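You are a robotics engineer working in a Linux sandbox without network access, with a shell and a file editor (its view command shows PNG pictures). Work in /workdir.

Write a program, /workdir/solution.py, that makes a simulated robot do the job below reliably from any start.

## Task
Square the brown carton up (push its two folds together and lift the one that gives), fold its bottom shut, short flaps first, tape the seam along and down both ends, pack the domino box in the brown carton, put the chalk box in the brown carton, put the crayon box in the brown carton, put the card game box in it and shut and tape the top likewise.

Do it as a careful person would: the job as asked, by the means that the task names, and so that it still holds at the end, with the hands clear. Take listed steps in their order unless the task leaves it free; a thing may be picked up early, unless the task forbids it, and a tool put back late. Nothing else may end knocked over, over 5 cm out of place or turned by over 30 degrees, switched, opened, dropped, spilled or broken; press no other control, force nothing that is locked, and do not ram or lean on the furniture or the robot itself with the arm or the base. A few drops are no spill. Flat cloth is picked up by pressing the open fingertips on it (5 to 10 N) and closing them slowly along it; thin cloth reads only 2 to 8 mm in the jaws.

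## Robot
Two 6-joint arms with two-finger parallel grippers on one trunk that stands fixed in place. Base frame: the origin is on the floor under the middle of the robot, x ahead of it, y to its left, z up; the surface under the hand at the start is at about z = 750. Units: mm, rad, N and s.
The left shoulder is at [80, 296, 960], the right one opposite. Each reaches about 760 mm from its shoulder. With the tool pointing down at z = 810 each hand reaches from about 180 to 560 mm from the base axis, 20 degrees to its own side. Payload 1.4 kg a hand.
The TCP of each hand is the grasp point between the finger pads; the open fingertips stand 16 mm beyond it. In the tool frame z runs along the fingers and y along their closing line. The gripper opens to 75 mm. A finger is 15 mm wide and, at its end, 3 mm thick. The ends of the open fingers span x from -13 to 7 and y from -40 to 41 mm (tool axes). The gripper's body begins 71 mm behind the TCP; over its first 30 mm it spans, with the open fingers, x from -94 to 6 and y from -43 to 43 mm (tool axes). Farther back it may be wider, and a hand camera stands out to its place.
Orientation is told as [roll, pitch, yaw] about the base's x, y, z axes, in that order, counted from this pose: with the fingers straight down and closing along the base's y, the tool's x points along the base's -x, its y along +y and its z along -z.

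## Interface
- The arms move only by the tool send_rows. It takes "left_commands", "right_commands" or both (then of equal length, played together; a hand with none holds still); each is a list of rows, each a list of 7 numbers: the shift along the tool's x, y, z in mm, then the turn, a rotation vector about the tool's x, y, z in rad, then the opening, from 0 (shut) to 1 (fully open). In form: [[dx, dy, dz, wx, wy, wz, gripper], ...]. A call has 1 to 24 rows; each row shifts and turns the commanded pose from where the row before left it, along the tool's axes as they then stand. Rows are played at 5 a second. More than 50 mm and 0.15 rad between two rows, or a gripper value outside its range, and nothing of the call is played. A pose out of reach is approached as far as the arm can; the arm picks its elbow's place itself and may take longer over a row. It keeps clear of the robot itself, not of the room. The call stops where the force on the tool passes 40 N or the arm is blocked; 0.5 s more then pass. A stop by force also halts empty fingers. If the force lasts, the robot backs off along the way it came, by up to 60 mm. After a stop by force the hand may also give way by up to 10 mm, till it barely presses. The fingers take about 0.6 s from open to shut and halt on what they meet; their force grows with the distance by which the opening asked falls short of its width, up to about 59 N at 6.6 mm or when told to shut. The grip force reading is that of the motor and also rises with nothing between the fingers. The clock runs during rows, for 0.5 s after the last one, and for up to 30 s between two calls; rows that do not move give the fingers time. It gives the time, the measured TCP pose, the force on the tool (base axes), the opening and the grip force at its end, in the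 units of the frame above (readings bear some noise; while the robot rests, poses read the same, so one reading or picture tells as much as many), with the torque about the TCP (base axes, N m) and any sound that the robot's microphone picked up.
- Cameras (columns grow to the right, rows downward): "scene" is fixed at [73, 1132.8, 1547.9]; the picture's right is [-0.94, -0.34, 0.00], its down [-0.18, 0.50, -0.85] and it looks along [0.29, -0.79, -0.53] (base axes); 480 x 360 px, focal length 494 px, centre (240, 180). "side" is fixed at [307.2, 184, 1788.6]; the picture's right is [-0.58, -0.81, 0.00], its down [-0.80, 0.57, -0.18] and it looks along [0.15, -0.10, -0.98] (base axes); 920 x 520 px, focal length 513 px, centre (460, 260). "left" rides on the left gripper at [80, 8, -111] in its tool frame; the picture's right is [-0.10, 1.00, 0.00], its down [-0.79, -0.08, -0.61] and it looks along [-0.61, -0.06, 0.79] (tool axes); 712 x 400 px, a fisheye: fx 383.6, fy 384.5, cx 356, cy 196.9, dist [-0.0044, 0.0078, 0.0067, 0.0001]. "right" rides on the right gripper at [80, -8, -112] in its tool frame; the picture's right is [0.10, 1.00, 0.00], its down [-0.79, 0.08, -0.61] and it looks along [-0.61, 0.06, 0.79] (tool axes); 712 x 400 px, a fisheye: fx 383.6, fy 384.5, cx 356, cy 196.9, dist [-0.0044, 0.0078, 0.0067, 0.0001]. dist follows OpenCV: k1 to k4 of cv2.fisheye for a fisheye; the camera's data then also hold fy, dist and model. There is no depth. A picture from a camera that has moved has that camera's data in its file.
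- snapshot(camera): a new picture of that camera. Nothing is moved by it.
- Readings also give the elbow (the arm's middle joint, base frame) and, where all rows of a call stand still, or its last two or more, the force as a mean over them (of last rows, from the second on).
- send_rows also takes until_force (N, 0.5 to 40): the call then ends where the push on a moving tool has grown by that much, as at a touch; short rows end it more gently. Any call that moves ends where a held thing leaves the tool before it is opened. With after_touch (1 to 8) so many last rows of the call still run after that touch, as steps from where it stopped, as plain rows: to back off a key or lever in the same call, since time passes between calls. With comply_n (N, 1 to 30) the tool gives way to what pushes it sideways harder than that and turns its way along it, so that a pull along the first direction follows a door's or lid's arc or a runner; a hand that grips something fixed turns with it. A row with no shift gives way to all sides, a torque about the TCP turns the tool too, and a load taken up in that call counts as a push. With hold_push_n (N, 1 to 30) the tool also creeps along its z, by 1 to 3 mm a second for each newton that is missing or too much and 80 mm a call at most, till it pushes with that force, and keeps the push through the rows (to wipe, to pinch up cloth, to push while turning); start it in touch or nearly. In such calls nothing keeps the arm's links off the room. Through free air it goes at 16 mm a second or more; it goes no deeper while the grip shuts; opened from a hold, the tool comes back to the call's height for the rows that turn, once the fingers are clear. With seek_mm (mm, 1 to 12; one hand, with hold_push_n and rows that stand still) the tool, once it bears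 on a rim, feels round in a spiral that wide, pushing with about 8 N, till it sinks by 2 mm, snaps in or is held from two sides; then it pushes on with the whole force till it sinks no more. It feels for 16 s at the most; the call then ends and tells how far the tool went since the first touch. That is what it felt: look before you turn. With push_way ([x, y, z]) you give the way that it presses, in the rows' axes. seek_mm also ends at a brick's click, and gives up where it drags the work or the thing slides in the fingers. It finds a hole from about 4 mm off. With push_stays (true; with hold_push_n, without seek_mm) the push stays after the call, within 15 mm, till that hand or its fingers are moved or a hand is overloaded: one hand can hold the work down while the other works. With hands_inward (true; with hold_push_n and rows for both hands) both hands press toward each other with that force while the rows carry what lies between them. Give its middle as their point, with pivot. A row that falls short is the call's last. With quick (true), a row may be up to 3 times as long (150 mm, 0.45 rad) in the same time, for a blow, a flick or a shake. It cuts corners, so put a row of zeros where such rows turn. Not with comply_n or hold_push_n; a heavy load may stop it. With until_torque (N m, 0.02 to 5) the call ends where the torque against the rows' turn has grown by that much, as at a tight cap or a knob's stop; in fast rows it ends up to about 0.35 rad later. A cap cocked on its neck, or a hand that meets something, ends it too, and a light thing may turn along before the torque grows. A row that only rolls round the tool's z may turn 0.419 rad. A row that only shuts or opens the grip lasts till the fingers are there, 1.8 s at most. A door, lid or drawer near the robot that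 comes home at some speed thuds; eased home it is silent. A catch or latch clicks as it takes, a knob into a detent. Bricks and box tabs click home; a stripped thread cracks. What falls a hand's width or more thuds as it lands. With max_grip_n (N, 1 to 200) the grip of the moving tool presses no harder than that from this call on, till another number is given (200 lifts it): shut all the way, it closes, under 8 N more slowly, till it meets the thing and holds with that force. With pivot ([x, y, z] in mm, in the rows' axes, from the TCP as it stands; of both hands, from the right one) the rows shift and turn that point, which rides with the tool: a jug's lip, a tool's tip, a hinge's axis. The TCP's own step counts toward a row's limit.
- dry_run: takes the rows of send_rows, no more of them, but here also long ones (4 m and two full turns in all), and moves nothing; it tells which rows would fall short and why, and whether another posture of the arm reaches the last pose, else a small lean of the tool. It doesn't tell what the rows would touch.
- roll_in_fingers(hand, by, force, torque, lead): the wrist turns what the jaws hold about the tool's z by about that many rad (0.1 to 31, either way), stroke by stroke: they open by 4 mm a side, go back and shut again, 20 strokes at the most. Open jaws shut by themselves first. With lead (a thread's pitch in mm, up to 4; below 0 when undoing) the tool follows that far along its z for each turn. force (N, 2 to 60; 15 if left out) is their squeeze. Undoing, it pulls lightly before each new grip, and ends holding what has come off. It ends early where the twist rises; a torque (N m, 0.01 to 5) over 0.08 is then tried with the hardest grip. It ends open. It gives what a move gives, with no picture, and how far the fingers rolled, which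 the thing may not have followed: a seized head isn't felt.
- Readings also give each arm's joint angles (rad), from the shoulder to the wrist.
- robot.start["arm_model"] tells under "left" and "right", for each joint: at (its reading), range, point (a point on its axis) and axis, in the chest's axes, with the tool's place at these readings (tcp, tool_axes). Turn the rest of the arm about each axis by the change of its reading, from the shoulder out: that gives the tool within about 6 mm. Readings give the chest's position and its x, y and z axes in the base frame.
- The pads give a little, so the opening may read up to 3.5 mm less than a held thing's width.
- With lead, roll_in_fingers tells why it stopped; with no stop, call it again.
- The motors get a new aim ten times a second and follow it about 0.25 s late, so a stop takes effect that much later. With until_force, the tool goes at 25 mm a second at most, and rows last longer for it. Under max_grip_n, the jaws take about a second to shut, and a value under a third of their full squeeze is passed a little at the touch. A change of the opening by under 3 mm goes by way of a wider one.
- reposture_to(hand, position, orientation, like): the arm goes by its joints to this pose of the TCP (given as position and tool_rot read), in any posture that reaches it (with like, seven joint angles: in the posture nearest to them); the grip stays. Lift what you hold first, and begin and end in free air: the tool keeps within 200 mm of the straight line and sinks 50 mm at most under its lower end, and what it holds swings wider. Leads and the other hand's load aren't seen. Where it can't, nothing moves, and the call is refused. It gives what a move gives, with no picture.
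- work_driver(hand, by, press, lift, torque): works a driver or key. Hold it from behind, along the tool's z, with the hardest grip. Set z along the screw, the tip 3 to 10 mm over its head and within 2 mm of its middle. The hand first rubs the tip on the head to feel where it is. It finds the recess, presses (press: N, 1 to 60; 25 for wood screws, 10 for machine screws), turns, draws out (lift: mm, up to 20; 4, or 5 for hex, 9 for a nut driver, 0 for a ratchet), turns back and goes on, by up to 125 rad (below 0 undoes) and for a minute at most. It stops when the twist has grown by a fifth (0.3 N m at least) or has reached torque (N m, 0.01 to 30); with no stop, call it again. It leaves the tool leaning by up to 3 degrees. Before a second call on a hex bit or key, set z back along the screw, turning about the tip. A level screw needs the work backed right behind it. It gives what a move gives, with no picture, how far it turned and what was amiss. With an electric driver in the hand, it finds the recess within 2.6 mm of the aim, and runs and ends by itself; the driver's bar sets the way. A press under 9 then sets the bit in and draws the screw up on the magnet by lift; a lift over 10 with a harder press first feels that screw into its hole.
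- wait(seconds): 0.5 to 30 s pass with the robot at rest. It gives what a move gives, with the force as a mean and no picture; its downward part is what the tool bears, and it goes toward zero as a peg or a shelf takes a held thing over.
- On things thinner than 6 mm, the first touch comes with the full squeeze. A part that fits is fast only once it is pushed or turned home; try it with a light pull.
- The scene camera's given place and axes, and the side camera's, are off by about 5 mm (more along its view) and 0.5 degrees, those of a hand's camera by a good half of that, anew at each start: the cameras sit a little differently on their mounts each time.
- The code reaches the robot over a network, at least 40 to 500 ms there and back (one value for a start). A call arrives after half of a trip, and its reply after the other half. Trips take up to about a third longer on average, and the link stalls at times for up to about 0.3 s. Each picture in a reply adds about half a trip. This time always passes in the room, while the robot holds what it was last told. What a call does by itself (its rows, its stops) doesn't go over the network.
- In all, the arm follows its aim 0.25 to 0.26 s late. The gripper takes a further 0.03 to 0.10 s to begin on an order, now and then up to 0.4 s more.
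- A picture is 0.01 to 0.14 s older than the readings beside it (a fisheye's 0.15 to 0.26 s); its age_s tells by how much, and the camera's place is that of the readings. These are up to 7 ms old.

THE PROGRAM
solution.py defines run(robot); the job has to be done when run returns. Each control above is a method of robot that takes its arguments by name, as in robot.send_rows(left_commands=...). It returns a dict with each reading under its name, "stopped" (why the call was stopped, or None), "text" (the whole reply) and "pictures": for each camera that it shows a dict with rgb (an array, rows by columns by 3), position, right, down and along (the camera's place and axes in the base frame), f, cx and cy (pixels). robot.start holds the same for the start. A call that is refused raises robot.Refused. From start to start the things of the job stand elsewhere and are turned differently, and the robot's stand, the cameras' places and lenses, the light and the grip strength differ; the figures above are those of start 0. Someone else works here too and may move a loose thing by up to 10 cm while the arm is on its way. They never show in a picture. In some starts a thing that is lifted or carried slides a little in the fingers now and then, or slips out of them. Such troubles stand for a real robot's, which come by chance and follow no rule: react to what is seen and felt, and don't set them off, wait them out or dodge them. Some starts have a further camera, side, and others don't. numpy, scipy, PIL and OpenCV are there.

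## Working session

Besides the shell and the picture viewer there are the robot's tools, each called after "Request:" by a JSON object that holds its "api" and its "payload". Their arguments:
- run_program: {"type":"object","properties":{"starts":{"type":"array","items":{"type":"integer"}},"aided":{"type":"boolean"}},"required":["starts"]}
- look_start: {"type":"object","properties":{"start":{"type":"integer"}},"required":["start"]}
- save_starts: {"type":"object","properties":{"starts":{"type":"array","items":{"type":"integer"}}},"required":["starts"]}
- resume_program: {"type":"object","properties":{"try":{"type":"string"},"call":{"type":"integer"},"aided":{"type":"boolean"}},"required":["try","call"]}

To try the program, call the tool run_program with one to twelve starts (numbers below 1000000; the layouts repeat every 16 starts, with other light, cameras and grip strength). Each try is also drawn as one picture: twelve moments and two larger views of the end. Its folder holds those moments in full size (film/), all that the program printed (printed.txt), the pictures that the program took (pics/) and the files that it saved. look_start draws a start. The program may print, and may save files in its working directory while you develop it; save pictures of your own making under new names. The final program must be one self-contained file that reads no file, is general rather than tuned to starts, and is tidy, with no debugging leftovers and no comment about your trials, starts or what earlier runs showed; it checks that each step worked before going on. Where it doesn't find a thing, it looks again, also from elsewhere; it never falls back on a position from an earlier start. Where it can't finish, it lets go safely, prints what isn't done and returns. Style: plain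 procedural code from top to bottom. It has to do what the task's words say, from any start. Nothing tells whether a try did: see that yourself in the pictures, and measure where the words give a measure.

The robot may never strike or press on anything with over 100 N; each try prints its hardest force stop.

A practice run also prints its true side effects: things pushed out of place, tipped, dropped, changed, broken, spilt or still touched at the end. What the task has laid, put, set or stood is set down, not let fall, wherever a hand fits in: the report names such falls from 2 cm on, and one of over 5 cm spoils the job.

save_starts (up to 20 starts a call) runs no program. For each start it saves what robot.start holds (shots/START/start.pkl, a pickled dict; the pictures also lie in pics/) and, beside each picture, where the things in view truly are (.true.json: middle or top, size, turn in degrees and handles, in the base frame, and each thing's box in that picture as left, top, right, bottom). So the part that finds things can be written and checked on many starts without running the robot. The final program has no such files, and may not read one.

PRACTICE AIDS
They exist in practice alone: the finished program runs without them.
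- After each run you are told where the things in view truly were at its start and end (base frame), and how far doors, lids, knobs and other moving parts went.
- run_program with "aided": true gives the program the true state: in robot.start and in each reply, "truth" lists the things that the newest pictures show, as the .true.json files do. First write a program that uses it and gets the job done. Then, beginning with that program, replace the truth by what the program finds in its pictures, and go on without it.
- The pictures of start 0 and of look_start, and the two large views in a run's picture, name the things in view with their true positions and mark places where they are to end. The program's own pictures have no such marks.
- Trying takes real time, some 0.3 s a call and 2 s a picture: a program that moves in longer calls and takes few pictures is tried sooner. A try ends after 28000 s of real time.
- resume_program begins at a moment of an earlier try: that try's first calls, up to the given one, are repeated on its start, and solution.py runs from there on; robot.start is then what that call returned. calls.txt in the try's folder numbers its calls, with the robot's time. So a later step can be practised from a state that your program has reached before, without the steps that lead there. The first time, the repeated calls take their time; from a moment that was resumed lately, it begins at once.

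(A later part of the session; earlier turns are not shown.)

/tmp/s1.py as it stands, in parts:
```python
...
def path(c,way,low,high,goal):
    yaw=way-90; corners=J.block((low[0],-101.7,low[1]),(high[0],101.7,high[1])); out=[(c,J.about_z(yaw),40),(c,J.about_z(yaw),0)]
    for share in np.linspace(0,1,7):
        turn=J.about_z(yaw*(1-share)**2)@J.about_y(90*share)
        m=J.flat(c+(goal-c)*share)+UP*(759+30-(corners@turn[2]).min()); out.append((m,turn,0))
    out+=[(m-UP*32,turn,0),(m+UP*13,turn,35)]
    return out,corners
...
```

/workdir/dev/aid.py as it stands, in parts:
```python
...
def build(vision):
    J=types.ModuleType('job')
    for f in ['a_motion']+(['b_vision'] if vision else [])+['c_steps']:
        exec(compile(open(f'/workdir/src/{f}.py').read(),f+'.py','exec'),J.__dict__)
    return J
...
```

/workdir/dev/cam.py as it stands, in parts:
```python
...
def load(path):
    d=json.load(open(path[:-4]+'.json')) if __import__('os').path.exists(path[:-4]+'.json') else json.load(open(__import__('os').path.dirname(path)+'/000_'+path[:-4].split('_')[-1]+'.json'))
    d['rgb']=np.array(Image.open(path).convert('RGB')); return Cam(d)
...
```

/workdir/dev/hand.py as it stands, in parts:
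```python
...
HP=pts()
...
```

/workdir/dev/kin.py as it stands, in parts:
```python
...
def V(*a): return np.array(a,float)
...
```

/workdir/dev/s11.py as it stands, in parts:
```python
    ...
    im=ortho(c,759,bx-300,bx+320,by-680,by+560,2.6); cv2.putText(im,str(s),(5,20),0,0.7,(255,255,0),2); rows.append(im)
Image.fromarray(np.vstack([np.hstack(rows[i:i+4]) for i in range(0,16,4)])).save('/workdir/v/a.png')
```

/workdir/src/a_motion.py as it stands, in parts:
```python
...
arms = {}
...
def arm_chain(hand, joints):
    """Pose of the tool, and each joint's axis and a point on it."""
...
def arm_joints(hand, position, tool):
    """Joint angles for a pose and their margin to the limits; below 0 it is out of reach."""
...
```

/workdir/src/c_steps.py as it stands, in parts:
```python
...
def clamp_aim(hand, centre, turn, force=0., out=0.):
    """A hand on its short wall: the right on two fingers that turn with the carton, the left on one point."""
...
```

View /workdir/runs/049_start11/film.png

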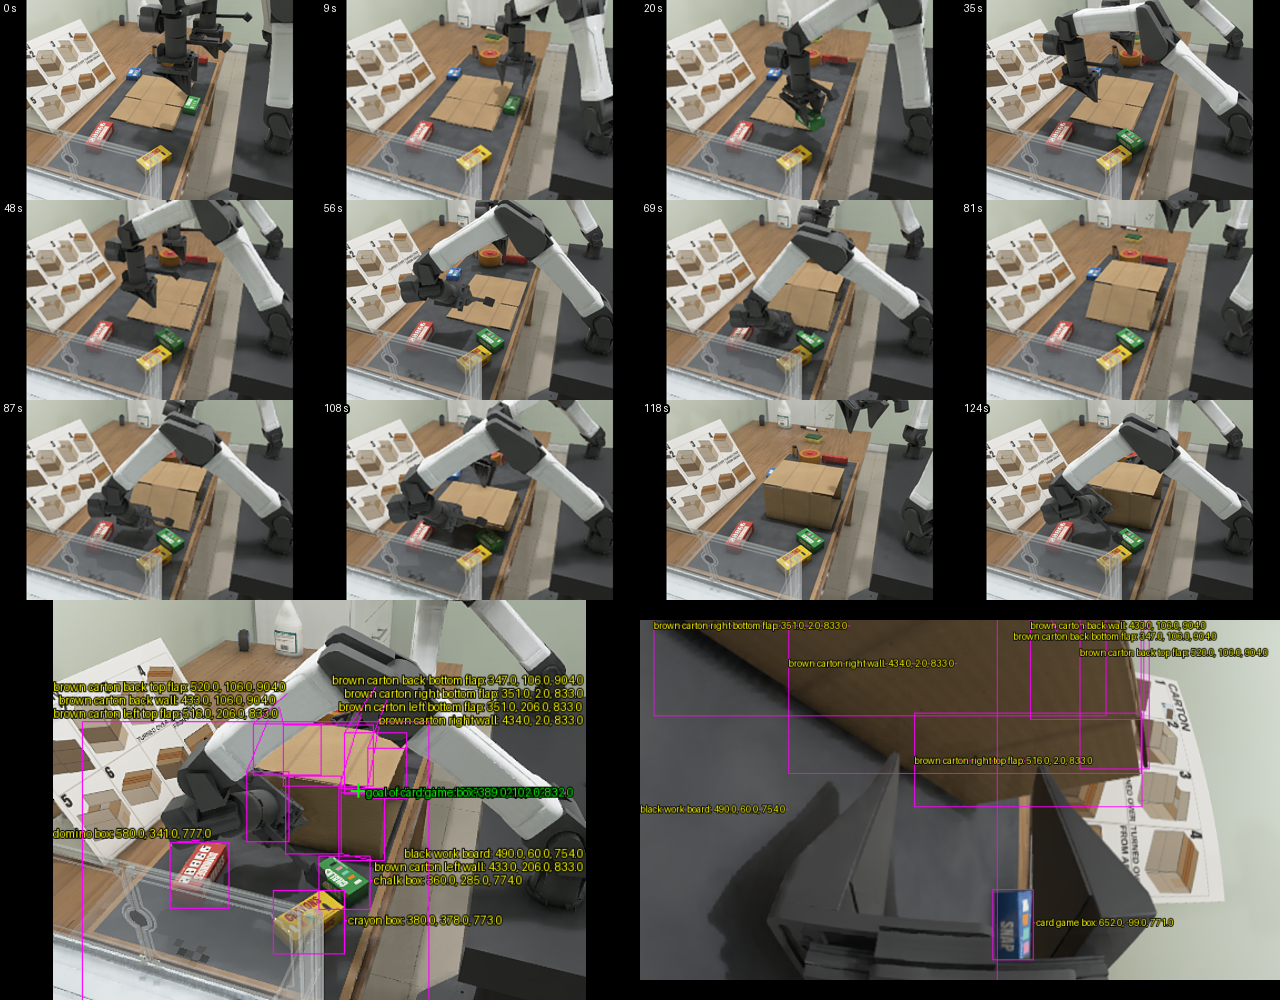

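```bash
cd /workdir; cat dev/hand.py; cat > /tmp/t.py <<'P'
import sys; sys.path.insert(0,'/workdir/dev')
import aid,pickle,numpy as np,hand as Hd
from kin import *
J=aid.build(False); J.arms['load']={'left':None,'right':None}
for c in ((433,104,833),(390,30,833),(419,108,833),(377,2,833)):
  for out in (38,20,0):
    a=J.clamp_aim('right',V(*c),np.eye(3),0,out); j,m=J.arm_joints('right',*a[:2]); H=J.arm_chain('right',j)[2]
    P=a[0]+Hd.HP@a[1].T; k=P[:,2].argmin()
    print(c,out,np.round(j,2),round(m,2),'low',P[k].round(),Hd.HP[k],'fore',H[3][1].round(),'wrist',H[4][1].round())
P
python /tmp/t.py; tail -3 runs/049_start11/calls.txt | cut -c1-300; grep -E "run_tape" runs/049_start16/trace.txt | sed -n '27,60p' | sed -E 's/ top -?0.00 -?0.00 1.00//; s/ b [-0-9? ]+ t / t /; s/roll:724<//;s/ th 8.//' | cut -c1-170
```

```text
from lib import *
BOXES=[((-94,-43,-101),(6,43,-71)),((-78,-32,-240),(-14,32,-101)),((-18,-11,-135),(98,11,-105)),((-50,-14,-71),(7,14,-30)),((-94,-20,-71),(7,20,-55))]
def pts():
    P=[]
    for lo,hi in BOXES:
        g=[np.linspace(a,b,max(2,int((b-a)/22)+1)) for a,b in zip(lo,hi)]
        P+=[(x,y,z) for x in g[0] for y in g[1] for z in g[2]]
    return np.array(P)
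HP=pts()
def dbox(Q,lo,hi):
    d=np.maximum(np.array(lo)-Q,Q-np.array(hi)); return (np.linalg.norm(np.maximum(d,0),axis=1)+np.minimum(d.max(1),0)).min()
def hh(a,b):
    Q=(a[0]+HP@a[1].T-b[0])@b[1]; return min(dbox(Q,*B) for B in BOXES)
def poke(tipp,d,lean,roll):
    R=frame(d*sin(radians(lean))-UP*cos(radians(lean)),x=-d-UP*0.5*(lean>5))@Rz(radians(roll)); return tip(R,tipp),R
(433, 104, 833) 38 [ 0.2  0.8  2.3 -1.2 -0.8  1.8] 0.3 low [ 442. -162.  777.] [-94. -43. -71.] fore [ 320. -234.  892.] wrist [ 386. -217.  863.]
(433, 104, 833) 20 [ 0.3  0.8  2.3 -1.2 -0.7  1.8] 0.27 low [ 442. -144.  777.] [-94. -43. -71.] fore [ 320. -219.  891.] wrist [ 386. -199.  863.]
(433, 104, 833) 0 [ 0.4  0.8  2.3 -1.2 -0.7  1.8] 0.25 low [ 442. -124.  777.] [-94. -43. -71.] fore [ 321. -203.  890.] wrist [ 386. -179.  863.]
(390, 30, 833) 38 [ 0.   0.8  2.5 -1.2 -1.   1.6] 0.33 low [ 399. -236.  777.] [-94. -43. -71.] fore [ 279. -293.  900.] wrist [ 343. -291.  863.]
(390, 30, 833) 20 [ 0.1  0.8  2.5 -1.3 -0.9  1.7] 0.27 low [ 399. -218.  777.] [-94. -43. -71.] fore [ 278. -279.  897.] wrist [ 343. -273.  863.]
(390, 30, 833) 0 [ 0.2  0.8  2.5 -1.3 -0.9  1.7] 0.23 low [ 399. -198.  777.] [-94. -43. -71.] fore [ 277. -264.  895.] wrist [ 343. -253.  863.]
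(419, 108, 833) 38 [ 0.3  0.8  2.4 -1.2 -0.8  1.8] 0.29 low [ 428. -158.  777.] [-94. -43. -71.] fore [ 306. -231.  892.] wrist [ 372. -213.  863.]
(419, 108, 833) 20 [ 0.3  0.8  2.4 -1.2 -0.7  1.8] 0.26 low [ 428. -140.  777.] [-94. -43. -71.] fore [ 307. -217.  890.] wrist [ 372. -195.  863.]
(419, 108, 833) 0 [ 0.4  0.8  2.3 -1.2 -0.7  1.8] 0.23 low [ 428. -120.  777.] [-94. -43. -71.] fore [ 307. -201.  889.] wrist [ 372. -175.  863.]
(377, 2, 833) 38 [-0.1  0.7  2.6 -1.1 -1.1  1.5] 0.41 low [ 386. -264.  777.] [-94. -43. -71.] fore [ 270. -315.  906.] wrist [ 330. -319.  863.]
(377, 2, 833) 20 [-0.   0.7  2.6 -1.2 -1.   1.6] 0.32 low [ 386. -246.  777.] [-94. -43. -71.] fore [ 267. -301.  902.] wrist [ 330. -301.  863.]
(377, 2, 833) 0 [ 0.1  0.8  2.6 -1.3 -0.9  1.6] 0.24 low [ 386. -226.  777.] [-94. -43. -71.] fore [ 265. -285.  898.] wrist [ 330. -281.  863.]
64 117.9 s snapshot
65 122.8 s send_rows
66 124.3 s send_rows
199 t462 run_tape:751 l[-3 -4 2 F 0 -0 16 w0] r[-1 -1 -2 F 0 -0 -4 w22] | C 388 16 880 top -0.00 0.00 -1.00 az 156 t 0 ? ? -1 roller 141 2 -60 
200 t464 run_tape:752 r[-1 2 -3 F -1 -0 -5 w22] | C 388 16 880 top -0.00 0.00 -1.00 az 156 t 0 ? ? -1 roller 139 6 39 
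201 t468 run_tape:753<tape_seam:761 l[1 -0 -6 F -0 1 -2 w0] | C 388 16 880 top -0.00 0.00 -1.00 az 156 t 0 ? ? -1 roller 140 5 39 
202 t472 run_tape:754<tape_seam:761 r[-1 0 -4 F -2 -0 -7 w22] | C 388 16 880 top -0.00 0.00 -1.00 az 156 t 0 ? ? -1 roller -133 5 64 
203 t474 run_tape:755<tape_seam:761 l[-1 -0 -6 F 0 -1 -2 w75] | C 388 16 880 top -0.00 0.00 -1.00 az 156 t 0 ? ? -1 roller -133 5 64 
384 t868 run_tape:717<tape_seam:761 r[-1 2 -4 F -0 -0 -4 w22] | C 382 7 811 az 152 t 88 88 53 53 roller -136 -8 63 
387 t872 run_tape:728<tape_seam:761 l[-2 -2 1 F 0 -0 1 w68] | C 382 7 811 az 152 t 88 88 53 53 roller -136 -8 63 
388 t877 run_tape:729<tape_seam:761 l[-4 3 -1 F -3 2 21 w67] | C 382 7 811 az 152 t 90 90 88 90 roller -134 -9 63 
389 t879 run_tape:730 r[-4 2 -0 F 1 -0 -4 w22] | C 381 6 811 az 151 t 90 90 88 90 roller -139 -0 -51 
390 t881 run_tape:731 r[0 0 -3 F 0 0 -3 w22] | C 382 6 811 az 151 t 90 90 88 90 roller -121 -2 -54 
391 t884 run_tape:732 l[-2 1 0 F -5 5 20 w67] r[-2 4 -4 F 6 -4 -4 w22] | C 382 7 811 az 152 t 90 90 88 90 roller -116 -2 -55 heard: rip
392 t887 run_tape:734 r[-0 4 -2 F 4 -3 -6 w22] | C 382 6 811 az 151 t 90 90 88 90 roller -115 1 -27 heard: snap, rip
393 t889 run_tape:735 r[-6 11 12 F 3 -2 -1 w22] | C 382 6 811 az 152 t 90 90 88 90 roller -103 10 12 heard: rip
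394 t893 run_tape:736 l[-4 2 -2 F -2 2 19 w67] r[0 3 -6 F 1 0 -4 w22] | C 382 6 811 az 152 t 90 90 88 90 roller -112 -12 35 
395 t895 run_tape:737 r[-5 6 -8 F -0 -1 -3 w22] | C 382 6 811 az 152 t 90 90 88 90 roller -64 -7 33 
396 t898 run_tape:738 r[-7 5 -2 F -0 -2 -2 w22] | C 382 6 811 az 152 t 90 90 89 90 roller -63 -3 14 heard: rip
397 t902 run_tape:739 r[-8 5 1 F 1 0 4 w22] | C 382 6 811 az 152 t 90 90 89 90 roller -66 2 14 
398 t905 run_tape:740 r[-7 6 2 F 2 0 4 w22] | C 382 6 811 az 152 t 90 90 89 90 roller -40 4 14 heard: rip
399 t907 run_tape:742<tape_seam:761 l[2 -4 -4 F 1 -1 -0 w68] | C 382 6 811 az 152 t 90 90 89 90 roller -40 4 14 
400 t912 run_tape:743<tape_seam:761 l[-11 5 2 F -4 5 22 w0] | C 382 6 811 az 152 t 90 90 89 90 roller -40 4 14 
401 t914 run_tape:745 r[-2 5 4 F 2 -1 4 w22] | C 383 5 811 az 151 t 90 90 90 90 roller -24 4 13 heard: rip
402 t917 run_tape:745 r[-1 3 6 F 0 -1 4 w22] | C 383 5 811 az 151 t 90 90 90 90 roller -6 1 13 heard: rip
403 t919 run_tape:745 r[-3 4 6 F 0 -2 4 w22] | C 383 5 811 az 152 t 90 90 90 90 roller 21 2 12 heard: rip
404 t922 run_tape:745 r[-6 7 7 F 0 0 4 w22] | C 383 5 811 az 152 t 90 90 90 90 roller 48 7 13 heard: rip
405 t924 run_tape:745 r[-7 7 8 F 1 -2 4 w22] | C 383 5 811 az 152 t 90 90 90 90 roller 72 7 14 heard: rip
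406 t926 run_tape:745 r[-5 6 7 F 1 -1 5 w22] | C 383 5 811 az 151 t 90 90 90 90 roller 91 5 14 heard: rip
407 t931 run_tape:746 r[-2 3 -0 F 0 0 -3 w22] | C 384 4 811 az 151 t 90 90 90 90 roller 128 -1 -15 
408 t934 run_tape:747 l[-14 5 -5 F 0 2 22 w0] r[-2 1 -3 F -6 2 -3 w22] | C 384 4 811 az 151 t 90 90 90 90 roller 116 1 -17 heard: rip
409 t936 run_tape:748 r[-1 1 -3 F -6 4 -3 w22] | C 384 3 811 az 151 t 90 90 90 90 roller 115 6 -39 heard: rip
410 t939 run_tape:749 r[-1 0 -2 F -6 2 -3 w22] | C 384 3 811 az 151 t 90 90 90 90 roller 114 6 -60 heard: snap, rip
411 t942 run_tape:750 r[-2 3 -1 F -3 2 -4 w22] | C 385 3 811 az 151 t 90 90 90 90 roller 117 9 -59 heard: rip, snap
412 t944 run_tape:751 l[-8 2 1 F -3 3 20 w0] r[-1 0 -4 F 0 -0 -5 w22] | C 385 3 811 az 151 t 90 90 90 90 roller 138 1 -60 
413 t946 run_tape:752 r[-3 3 -7 F -1 0 -5 w22] | C 385 3 811 az 151 t 90 90 90 90 roller 138 4 36 
414 t950 run_tape:753<tape_seam:761 l[-0 -2 -5 F 1 -2 -0 w0] | C 385 2 811 az 151 t 90 90 90 90 roller 140 4 35 
```

```bash
cd /workdir; cat > dev/lk.py <<'P'
import sys,pickle,numpy as np,cv2
# lk.py RUN           list ; lk.py RUN scale i:cam[:x0,y0,x1,y1] ...
L=pickle.load(open(f'/workdir/runs/{sys.argv[1]}/looks.pkl','rb'))
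if len(sys.argv)==2: print([(i,l['tag'],l['n']) for i,l in enumerate(L)]); sys.exit()
S=float(sys.argv[2]); ims=[]
for a in sys.argv[3:]:
    a=a.split(':'); im=L[int(a[0])]['pics'][a[1]]['rgb'][...,::-1]
    if len(a)>2: x0,y0,x1,y1=map(int,a[2].split(',')); im=im[y0:y1,x0:x1]
    im=cv2.resize(im,None,fx=S,fy=S,interpolation=cv2.INTER_CUBIC); cv2.putText(im,':'.join(a[:2]),(4,16),0,0.6,(0,255,255),1); ims.append(im)
w=max(i.shape[1] for i in ims); h=max(i.shape[0] for i in ims); n=max(1,min(len(ims),1500//w)); O=np.zeros((h*((len(ims)+n-1)//n),w*n,3),np.uint8)
for k,i in enumerate(ims): O[k//n*h:k//n*h+i.shape[0],k%n*w:k%n*w+i.shape[1]]=i
cv2.imwrite('/workdir/v/a.png',O)
P
python dev/lk.py 049_start16
```

```text
[(0, 'survey', 5), (1, 'box chalk box', 9), (2, 'box crayon box', 24), (3, 'box card game box', 38), (4, 'tube', 57), (5, 'tube', 67), (6, 'tube', 71), (7, 'tube', 83), (8, 'tube', 97), (9, 'carton 880.0', 107), (10, 'carton 880.0', 117), (11, 'carton 880.0', 127), (12, 'carton 880.0', 142), (13, 'gun', 145), (14, 'gun', 160), (15, 'roller 880.0', 173), (16, 'carton 880.0', 206), (17, 'carton 880.0', 224), (18, 'side', 234), (19, 'carton 811.3', 244), (20, 'box domino box', 247), (21, 'carton 811.3', 267), (22, 'box chalk box', 270), (23, 'carton 811.3', 287), (24, 'box crayon box', 290), (25, 'carton 811.3', 309), (26, 'box card game box', 312), (27, 'carton 811.3', 334), (28, 'carton 811.3', 344), (29, 'carton 811.3', 354), (30, 'carton 811.3', 369), (31, 'gun', 372), (32, 'roller 811.3', 386), (33, 'carton 811.3', 419), (34, 'gun', 434)]
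```

```bash
cd /workdir; python dev/lk.py 049_start16 1 16:left 16:right 33:left 33:right 34:right 19:right 18:right 27:right
```

```text
(no output)
```

View /workdir/v/a.png

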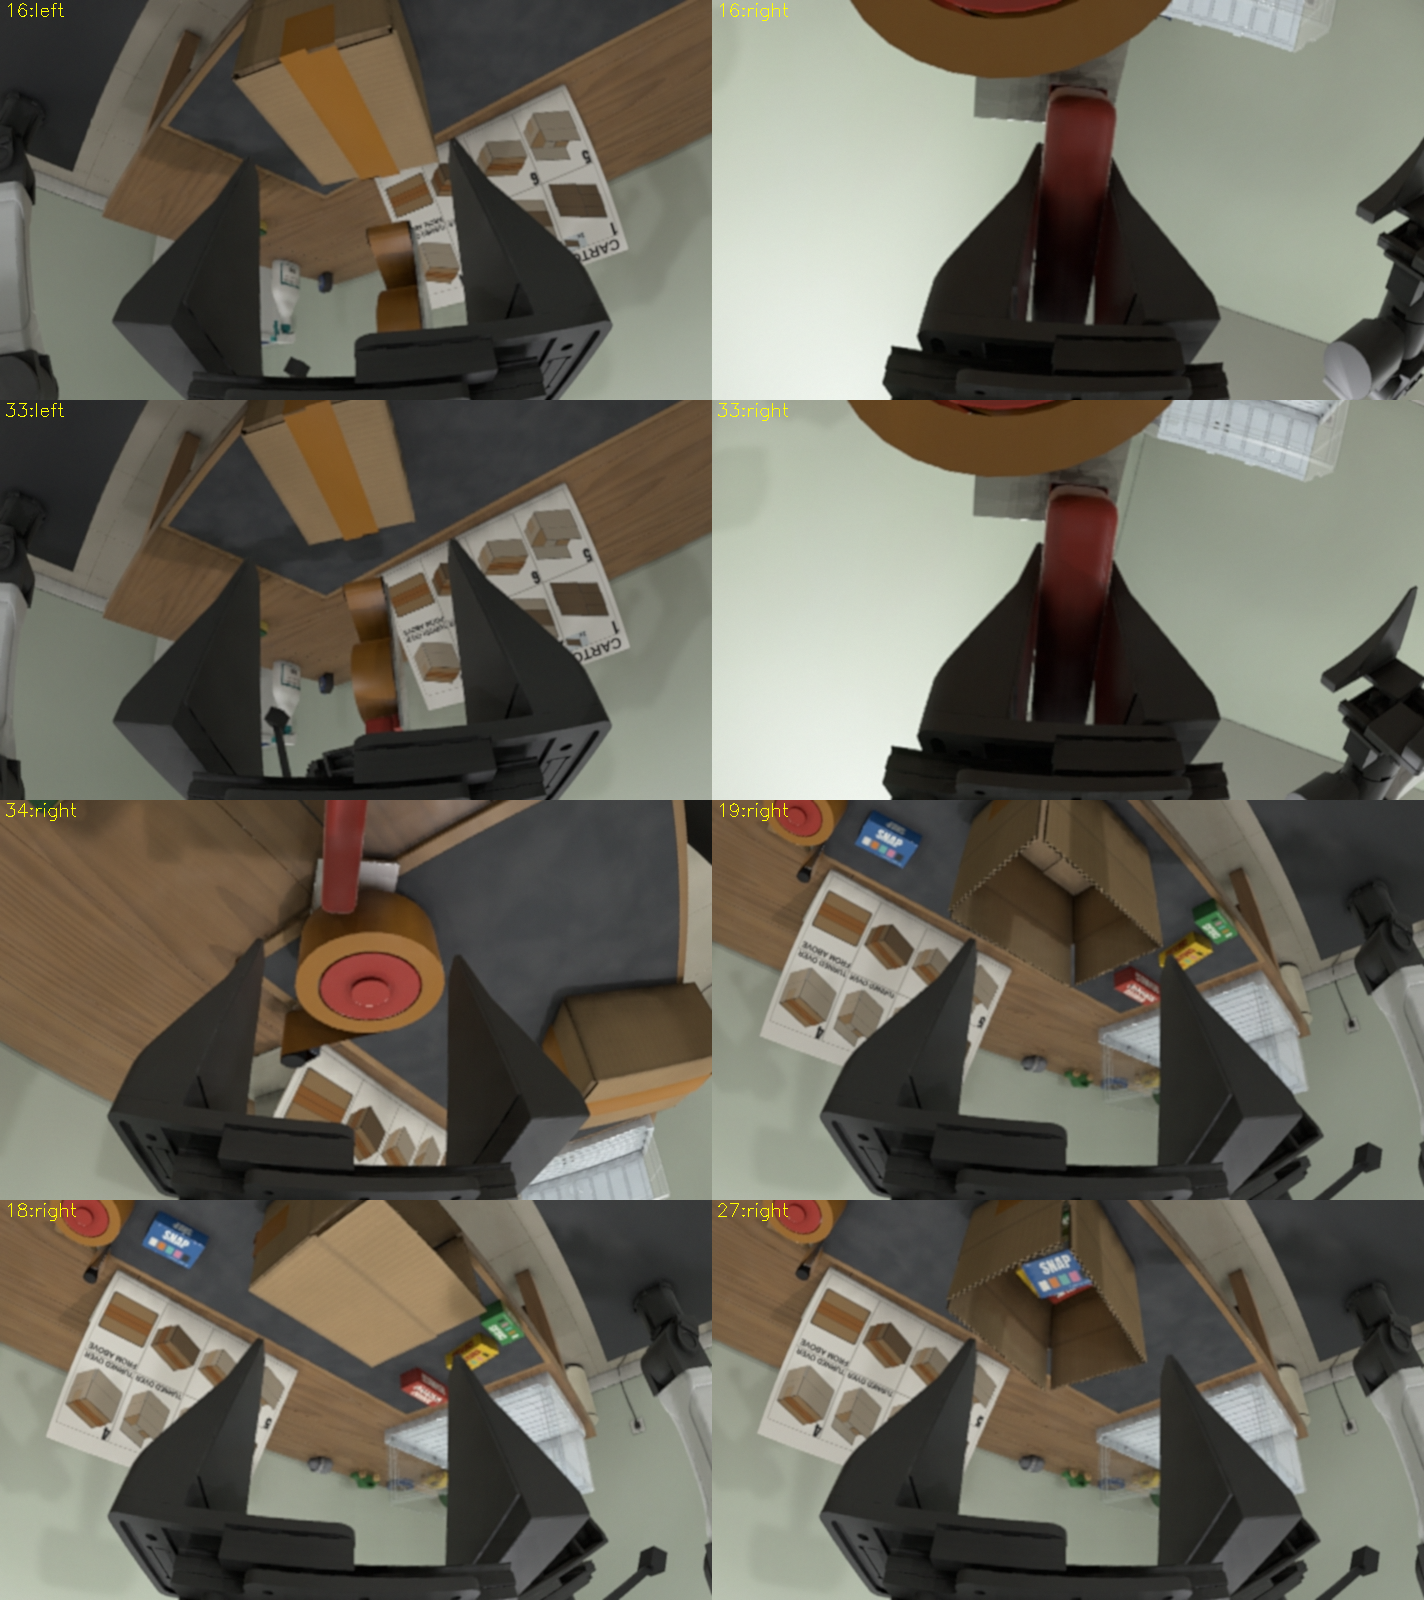

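```bash
cd /workdir; python dev/lk.py 049_start16 3.2 34:right:490,170,712,350 18:right:220,0,442,120 33:left:220,0,442,170 16:left:220,0,442,190 19:scene:220,60,400,220 17:scene:220,60,400,220
```

```text
(no output)
```

View /workdir/v/a.png

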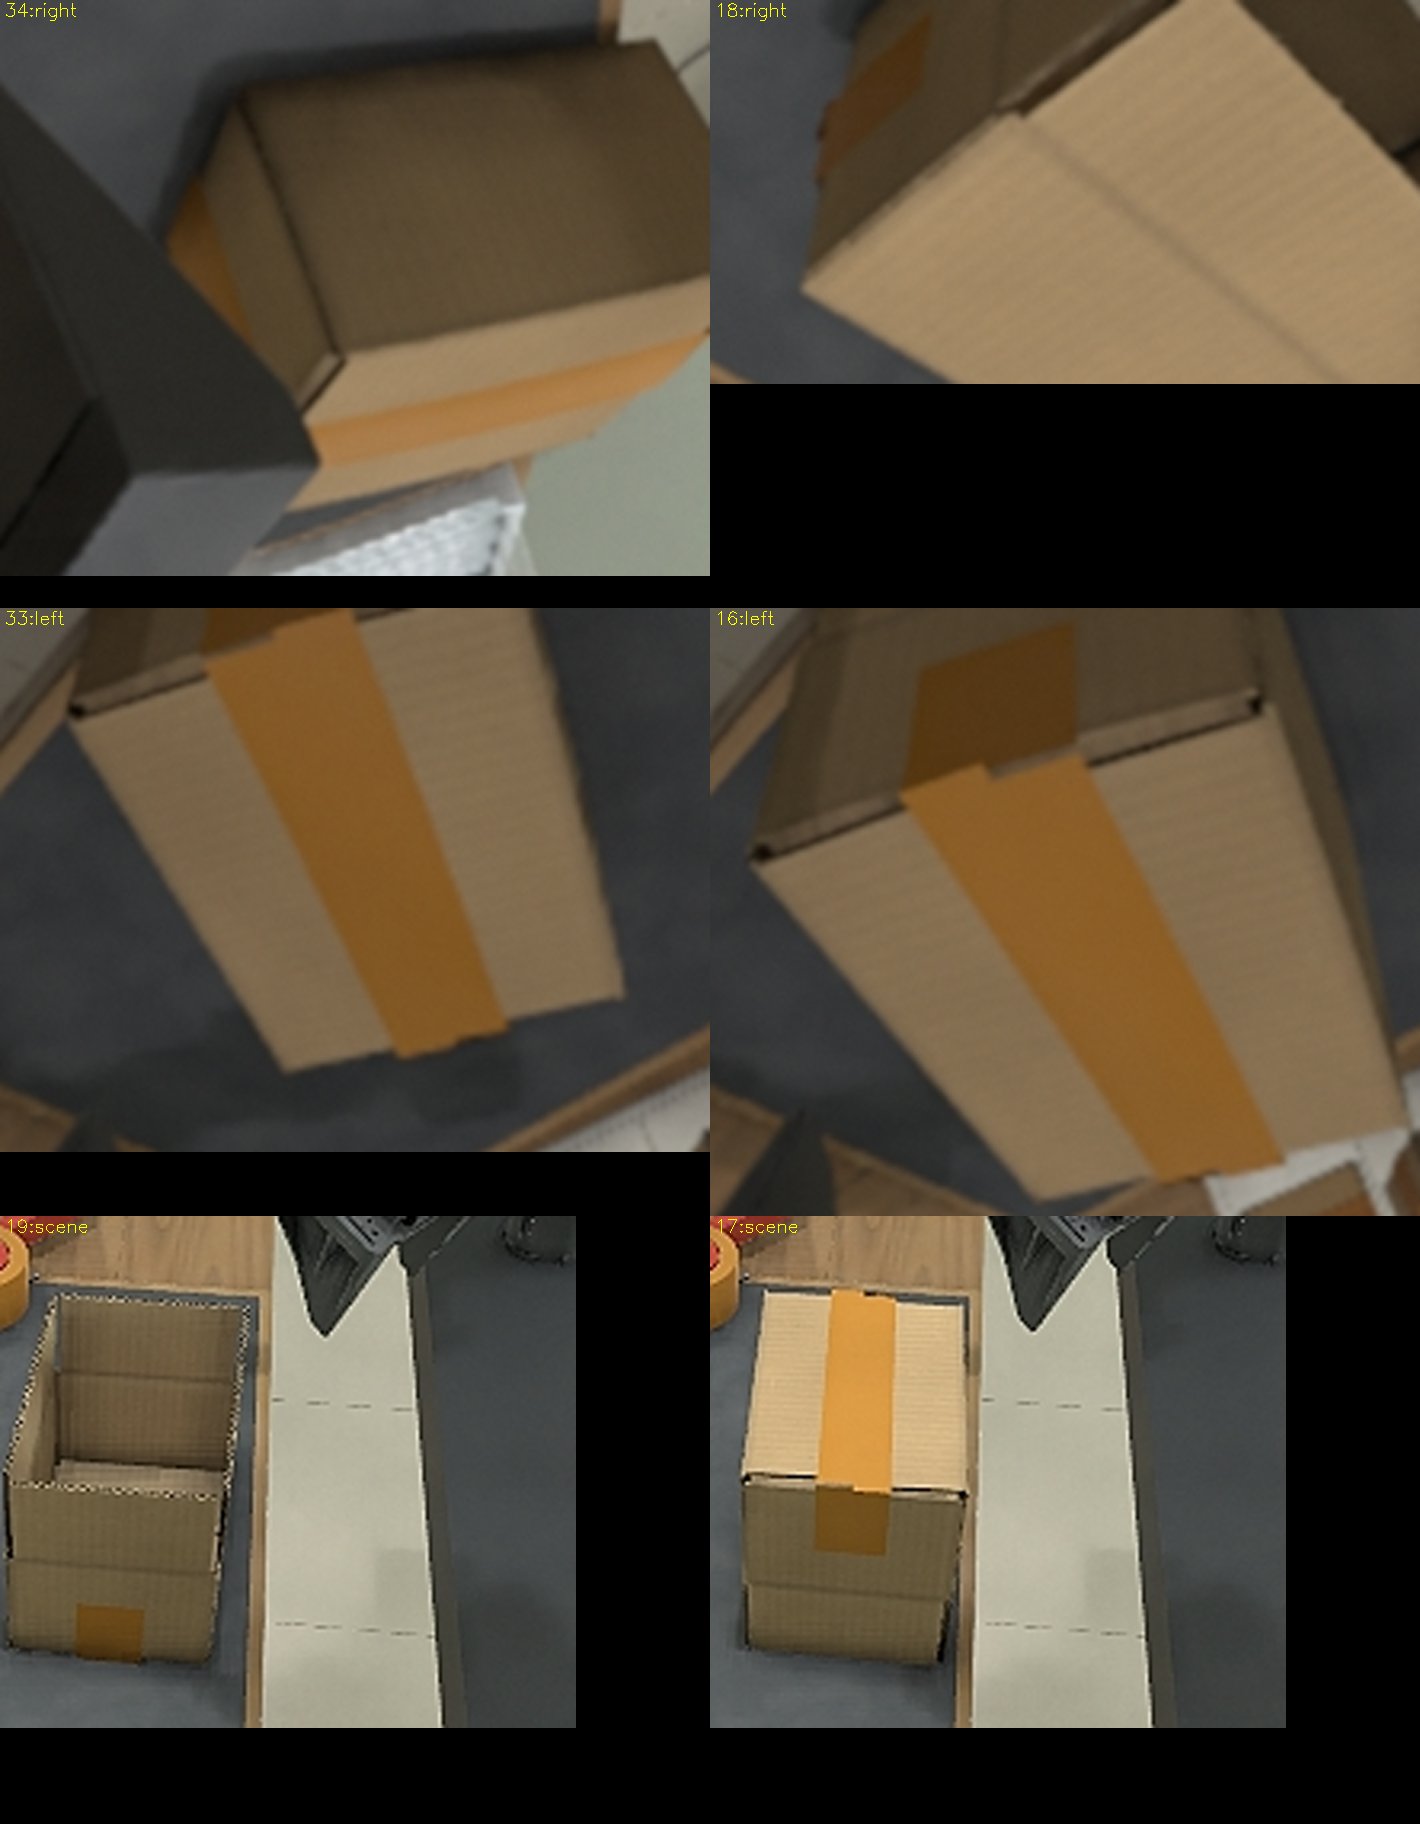

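```bash
cd /workdir; grep -l snap runs/*/trace.txt runs/*/printed.txt 2>/dev/null; for f in runs/03*/printed.txt runs/02*/printed.txt; do grep -B2 -H snap $f | cut -c1-230; done | head -40; grep -E "run_tape" runs/049_start16/trace.txt | sed -n '1,27p' | sed -E 's/ top -?0.00 -?0.00 -1.00//; s/ b [-0-9? ]+ t [-0-9? ]+ r/ r/; s/roll:724<//;s/ th 8.//' | cut -c1-150; sed -n 120,176p dev/lib.py
```

```text
runs/048_start14/trace.txt
runs/048_start25/trace.txt
runs/049_start16/trace.txt
runs/049_start25/trace.txt
runs/003_start10/printed.txt
runs/004_start14/printed.txt
runs/005_start14/printed.txt
runs/006_start14/printed.txt
runs/007_start14/printed.txt
runs/008_start14/printed.txt
runs/008_start3/printed.txt
runs/010_start3/printed.txt
runs/011_start3/printed.txt
runs/012_start14/printed.txt
runs/013_start14/printed.txt
runs/014_start14/printed.txt
runs/015_start14/printed.txt
runs/016_start14/printed.txt
runs/018_start14/printed.txt
runs/019_start14/printed.txt
runs/020_start14/printed.txt
runs/021_start14/printed.txt
runs/022_start14/printed.txt
runs/023_start14/printed.txt
runs/024_start14/printed.txt
runs/025_start14/printed.txt
runs/026_start14/printed.txt
runs/027_start14/printed.txt
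runs/028_start14/printed.txt
runs/029_start14/printed.txt
runs/030_start14/printed.txt
runs/031_start14/printed.txt
runs/032_start14/printed.txt
runs/033_start14/printed.txt
runs/034_start14/printed.txt
runs/036_start14/printed.txt
runs/036_start9/printed.txt
runs/043_start9/printed.txt
runs/030_start14/printed.txt-   87 meas [529. -79. 880.] d [ 0. -2. -7.] [ 0.4 -0.7 -0.6] true [523. -88. 876.] tilt 87 rel [-3.2 -1.9 -2. ] low 861.0 
runs/030_start14/printed.txt-     carton [389.  -9. 880.] th 87 top [-0. -0. -1.] long 155 bot 92 93 90 90 top 1 ? -2 7
runs/030_start14/printed.txt:[88] snap ('scene',)
runs/030_start14/printed.txt-   89 meas [486. -59. 882.] d [-6.  2. -6.] [-0.3 -0.4 -1.4] true [487. -69. 879.] tilt 88 rel [-0.1 -1.7 -0.7] low 864.0 
runs/030_start14/printed.txt-     carton [387.  -8. 881.] th 87 top [ 0.01 -0.01 -1.  ] long 155 bot 92 93 90 90 top 1 ? -2 ?
runs/030_start14/printed.txt:[90] snap ('scene',)
runs/030_start14/printed.txt-   91 meas [479. -60. 919.] d [-14.   1. -10.] [-0.5 -1.3 -2.6] true [480. -68. 916.] tilt 87 rel [ 1.4 -1.8 -0.9] low 901.0 
runs/030_start14/printed.txt-     carton [382.  -6. 885.] th 87 top [ 0.04 -0.02 -1.  ] long 156 bot 92 93 90 90 top 1 ? -1 6
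runs/030_start14/printed.txt:[92] snap ('scene',)
runs/031_start14/printed.txt-   92 meas [467. -60. 918.] d [ 19. -36. -27.] [ 2.1 -5.9  2.2] true [466. -74. 916.] tilt 82 rel [-2.7 -2.4 -0.1] low 896.0 
runs/031_start14/printed.txt-     carton [376.  -3. 889.] th 87 top [ 0.09 -0.04 -1.  ] long 155 bot 91 93 90 90 top 1 ? -1 6
runs/031_start14/printed.txt:[93] snap ('scene',)
runs/031_start14/printed.txt:   94 meas [448. -55. 937.] d [ 35. -48.  -8.] [ 4.7 -6.8  4.8] true [453. -68. 936.] tilt 85 rel [-0.8 -1.6  1.2] low 916.0 ['heard: snap']
runs/031_start14/printed.txt-     carton [362.   2. 897.] th 87 top [ 0.17 -0.09 -0.98] long 156 bot 91 93 90 90 top 1 ? -0 ?
runs/031_start14/printed.txt:[96] snap ('scene', 'side')
runs/032_start14/printed.txt-   91 meas [452. -26. 949.] d [-23.  12.  -4.] [-2.1 -0.  -3.9] true [449. -37. 945.] tilt 87 rel [-3.2 -2.2 -1.1] low 930.0 
runs/032_start14/printed.txt-     carton [388.  -8. 880.] th 87 top [-0.  0. -1.] long 156 bot 91 93 90 90 top 1 ? -2 6
runs/032_start14/printed.txt:   92 meas [446. -17. 948.] d [-15.  14.   3.] [-1.8  1.4 -2.6] true [444. -28. 945.] tilt 88 rel [-2.3 -2.2 -0.9] low 929.0 ['heard: snap, rip']
runs/032_start14/printed.txt-     carton [388.  -8. 880.] th 87 top [-0. -0. -1.] long 156 bot 91 93 90 90 top 1 ? -2 6
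runs/032_start14/printed.txt:[93] snap ('scene',)
--
runs/032_start14/printed.txt-   95 meas [393.  11. 948.] d [-5. 13.  3.] [-0.9  1.8 -1.2] true [395.  -3. 945.] tilt 88 rel [-2.6 -2.3  0.3] low 927.0 ['heard: rip']
runs/032_start14/printed.txt-     carton [388.  -8. 880.] th 87 top [-0. -0. -1.] long 156 bot 91 93 90 90 top 1 ? -1 6
runs/032_start14/printed.txt:[96] snap ('scene',)
runs/032_start14/printed.txt-[97 t=255.4]  l p=(304,37,942) d=(0,0,0) dr=(0,0,0) F=(0.1,-0.0,-0.1) w=56.1 ['left hand out of reach, approached as far as the arm can: row 7 (row 7: the arm would meet the other']
runs/032_start14/printed.txt-     carton [388.  -8. 880.] th 87 top [-0. -0. -1.] long 156 bot 91 93 90 90 top 1 ? -1 6
runs/032_start14/printed.txt:[98] snap ('scene',)
runs/033_start14/printed.txt-94 des [-98.  -0.  12.] meas [-109.  -31.  -31.] true [-116.  -34.  -33.] carton [3. 0. 0.] [ 0. -0. -1.] []
runs/033_start14/printed.txt-95 des [-70.   0.  12.] meas [-103.  -34.  -27.] true [-113.  -36.  -34.] carton [ 7. -0.  3.] [-0.03 -0.   -1.  ] []
runs/033_start14/printed.txt:[96] snap ('scene',)
--
runs/033_start14/printed.txt-100 des [40.  0. 12.] meas [ -2. -68. -18.] true [ -62. -149.  -10.] carton [55. 59. -2.] [ 0.01 -0.02 -1.  ] []
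runs/033_start14/printed.txt-101 des [95. -0. 12.] meas [120. -22. -47.] true [  56. -104.  -42.] carton [55. 59. -2.] [ 0.01 -0.02 -1.  ] []
runs/033_start14/printed.txt:[102] snap ('scene',)
--
runs/033_start14/printed.txt-110 des [150.  -0. -62.] meas [150.   2. -62.] true [  90. -117.  -53.] carton [54. 60. -2.] [ 0.01 -0.02 -1.  ] []
runs/033_start14/printed.txt-111 des [160.   0.  40.] meas [161.   4.  38.] true [ 104. -112.   46.] carton [54. 60. -2.] [ 0.01 -0.02 -1.  ] []
runs/033_start14/printed.txt:[113] snap ('scene', 'side')
runs/034_start14/printed.txt-95 des -86 -0 12 | meas -89 5 14 | true -93 -1 13 | box 2 0 0 0 -0 
runs/034_start14/printed.txt-96 des -60 0 12 | meas -62 5 15 | true -67 -2 12 | box 2 0 0 0 -0 ['heard: rip']
171 t387 run_tape:717<tape_seam:761 r[6 -1 -7 F 1 0 -4 w22] | C 386 21 880 az 155 roller -143 -2 60 
174 t390 run_tape:728<tape_seam:761 l[3 1 -2 F -0 -0 1 w68] | C 386 21 880 az 155 roller -143 -2 60 
175 t395 run_tape:729<tape_seam:761 l[-2 3 1 F -0 1 19 w67] | C 386 21 880 az 155 roller -143 -1 61 
176 t397 run_tape:730 r[3 0 -7 F 0 1 -4 w22] | C 386 21 880 az 155 roller -143 -2 -59 
177 t399 run_tape:731 r[2 0 -5 F 0 0 -5 w22] | C 386 21 880 az 155 roller -122 -1 -58 
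178 t402 run_tape:732 l[1 2 -1 F -3 3 18 w67] r[0 1 -5 F 5 -3 -3 w22] | C 386 21 880 az 155 roller -116 -2 -56 
179 t405 run_tape:734 r[1 -1 -4 F 5 -2 -5 w22] | C 386 21 880 az 155 roller -116 -4 -28 heard: rip
180 t407 run_tape:735 r[-1 1 4 F 4 -3 -4 w22] | C 386 21 880 az 155 roller -112 0 5 heard: rip
181 t411 run_tape:736 l[-2 2 -1 F -0 1 18 w68] r[-0 -1 0 F -2 -1 -5 w22] | C 386 21 880 az 155 roller -116 -4 41 
182 t413 run_tape:737 r[-5 5 -9 F 0 1 -3 w22] | C 386 20 880 az 155 roller -62 -2 31 
183 t415 run_tape:738 r[-5 5 -0 F 2 2 -1 w22] | C 386 20 880 az 155 roller -68 6 15 
184 t419 run_tape:739 r[-6 5 -0 F 2 -0 3 w22] | C 386 20 880 az 155 roller -66 3 13 heard: rip
185 t422 run_tape:740 r[-7 4 2 F 2 0 5 w22] | C 386 19 880 az 155 roller -37 1 13 heard: rip
186 t425 run_tape:742<tape_seam:761 l[-1 0 -6 F 0 0 -1 w68] | C 386 20 880 az 155 roller -37 1 13 
187 t429 run_tape:743<tape_seam:761 l[-9 5 2 F -3 4 20 w0] | C 386 19 880 az 155 roller -39 2 13 
188 t432 run_tape:745 r[-4 5 4 F 2 -0 4 w22] | C 386 19 880 az 155 roller -19 6 13 heard: rip
189 t435 run_tape:745 r[-4 5 6 F 1 0 4 w22] | C 385 18 880 az 155 roller 2 6 13 heard: rip
190 t437 run_tape:745 r[-3 5 7 F 1 -1 5 w22] | C 385 18 880 az 155 roller 23 5 12 heard: rip, rip
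191 t439 run_tape:745 r[-5 6 8 F 1 -0 4 w22] | C 386 17 880 az 155 roller 49 6 13 heard: rip
192 t442 run_tape:745 r[-5 5 8 F 1 0 4 w22] | C 386 17 880 az 155 roller 72 7 13 heard: rip
193 t444 run_tape:745 r[-5 4 8 F 1 0 4 w22] | C 386 17 880 az 155 roller 93 6 13 heard: rip
194 t449 run_tape:746 r[1 0 -0 F 0 2 -4 w22] | C 386 17 880 az 155 roller 126 -1 -16 
195 t452 run_tape:747 l[-14 -1 -3 F 1 1 21 w0] r[-0 -0 -0 F -6 3 -4 w22] | C 387 17 880 az 155 roller 116 3 -15 heard: rip
196 t454 run_tape:748 r[1 -1 1 F -5 2 -4 w22] | C 387 17 880 az 155 roller 117 9 -38 heard: rip
197 t456 run_tape:749 r[1 -1 -1 F -5 4 -3 w22] | C 388 16 880 az 155 roller 115 9 -60 heard: rip
198 t459 run_tape:750 r[-1 1 -0 F -3 0 -4 w22] | C 388 16 880 az 156 roller 118 8 -59 heard: snap
199 t462 run_tape:751 l[-3 -4 2 F 0 -0 16 w0] r[-1 -1 -2 F 0 -0 -4 w22] | C 388 16 880 az 156 roller 141 2 -60 
def az(a): return V(cos(radians(a)),sin(radians(a)),0)
def grip_in_gun(beta,flip,gx=-195,gzo=-3):
    b=radians(beta); z=V(sin(b),0,-cos(b)); x=V(-cos(b),0,-sin(b))*(-1 if flip else 1)
    return V(gx,32,gzo),frame(z,x=x)
def gun_axes(d,pitch):
    c,s=cos(radians(pitch)),sin(radians(pitch)); n=-d*c-UP*s; u=UP*c-d*s
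    return np.column_stack([n,u,np.cross(n,u)])
def tool_of(roller,G,grip): return roller+G@grip[0],G@grip[1]
def gun_of(p,R,grip): G=R@grip[1].T; return p-G@grip[0],G
HUB=V(-110,57.5,0)
def look(h,at,frm,up=None):
    """tool pose that puts the hand camera at frm looking at at"""
    al=unit(V(-0.61,-0.06 if h=='left' else 0.06,0.79)); dn=V(-0.79,-0.08 if h=='left' else 0.08,-0.61)
    A=frame(al,y=dn); best=None
    for k in range(0,360,10):
        B=frame(np.array(at)-np.array(frm),y=V(0.01,0.02,-1))@Rz(radians(k))@Rx(radians(-12))
        R=B@A.T; p=np.array(frm)-R@CAM[h]; m=ik(h,p,R)[1]
        if best is None or m>best[0]: best=(m,p,R)
    return best[1:]
def wrench(b,h):
    t=own(h,b.last[h+'_joint angles']); tc,_=ik(h,*b.cmd[h])
    return np.linalg.solve(jac(h,t).T,K*(tc-t))
def gunstate(b,grip=None):
    g=b.T().get('red tape gun')
    print('    ',b.n,'gun',(g['centre'],g['yaw'],g['tilt'],g['foot_top_z']) if g else None,'F',b.force('right').round(1),'M',np.round(b.last['right_moment'],2),flush=True)
from scipy.optimize import least_squares
def true_gun(g,G0):
    c=np.array(g['centre']); hd=np.array(g['handles'][0])
    def f(w):
        G=Rot.from_rotvec(w).as_matrix()@G0
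        return np.r_[G@V(-93,-17,0)-(hd-c),1.6*(degrees(acos(np.clip(G[2,2],-1,1)))-g['tilt']),1.6*hypot(*G[:2,0])*degrees(wrap(atan2(G[1,0],G[0,0])-radians(g['yaw']))),0.01*w]
    G=Rot.from_rotvec(least_squares(f,np.zeros(3)).x).as_matrix()@G0
    return c+G@V(141,-50,-2),G

def hold_gun(grip,W=3.7):
    LOAD['right']=(W,grip[1].T@(V(-115,55,0)-grip[0]),grip[1].T@(-grip[0]))
def gun_path(b,grip,way,n=8):
    """way: list of (roller,G[,F])"""
    r0,G0=gun_of(*b.des['right'][:2],grip); F0=b.des['right'][3]; out=[]
    for w in way:
        r,G=w[:2]; F=np.array(w[2],float) if len(w)>2 else Z
        m=max(1,int(np.ceil(angle(G0,G)/0.1)))
        out+=[(*tool_of(r0+(r-r0)*k/m,slerp(G0,G,k/m),grip),None,F0+(F-F0)*k/m) for k in range(1,m+1)]
        r0,G0,F0=r,G,F
    return out
def gunrep(b,grip):
    g=b.T().get('red tape gun'); r,G=gun_of(*b.pose('right'),grip); rd,Gd=gun_of(*b.des['right'][:2],grip)
    s=f"   {b.n} meas {r.round(0)} d {(r-rd).round(0)} {np.degrees(Rot.from_matrix(Gd.T@G).as_rotvec()).round(1)}"
    if g:
        rt,Gt=true_gun(g,G); s+=f" true {rt.round(0)} tilt {g['tilt']} rel {np.degrees(Rot.from_matrix(G.T@Gt).as_rotvec()).round(1)} low {g['foot_top_z'][0]}"
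    print(s,[l[:90] for l in b.last['text'].split('\n') if not l.startswith(('left','right','chest','clock','stops so far'))] or '',flush=True)

def gun_swing(b,grip,r,G,zmin,n=24):
    out=[]
    for k,(p,R,g,F) in enumerate(b.jpath('right',*tool_of(r,G,grip),n=n)):
        out.append((p+UP*max(0,zmin-gun_of(p,R,grip)[0][2]),R,g,F))
    return out
```

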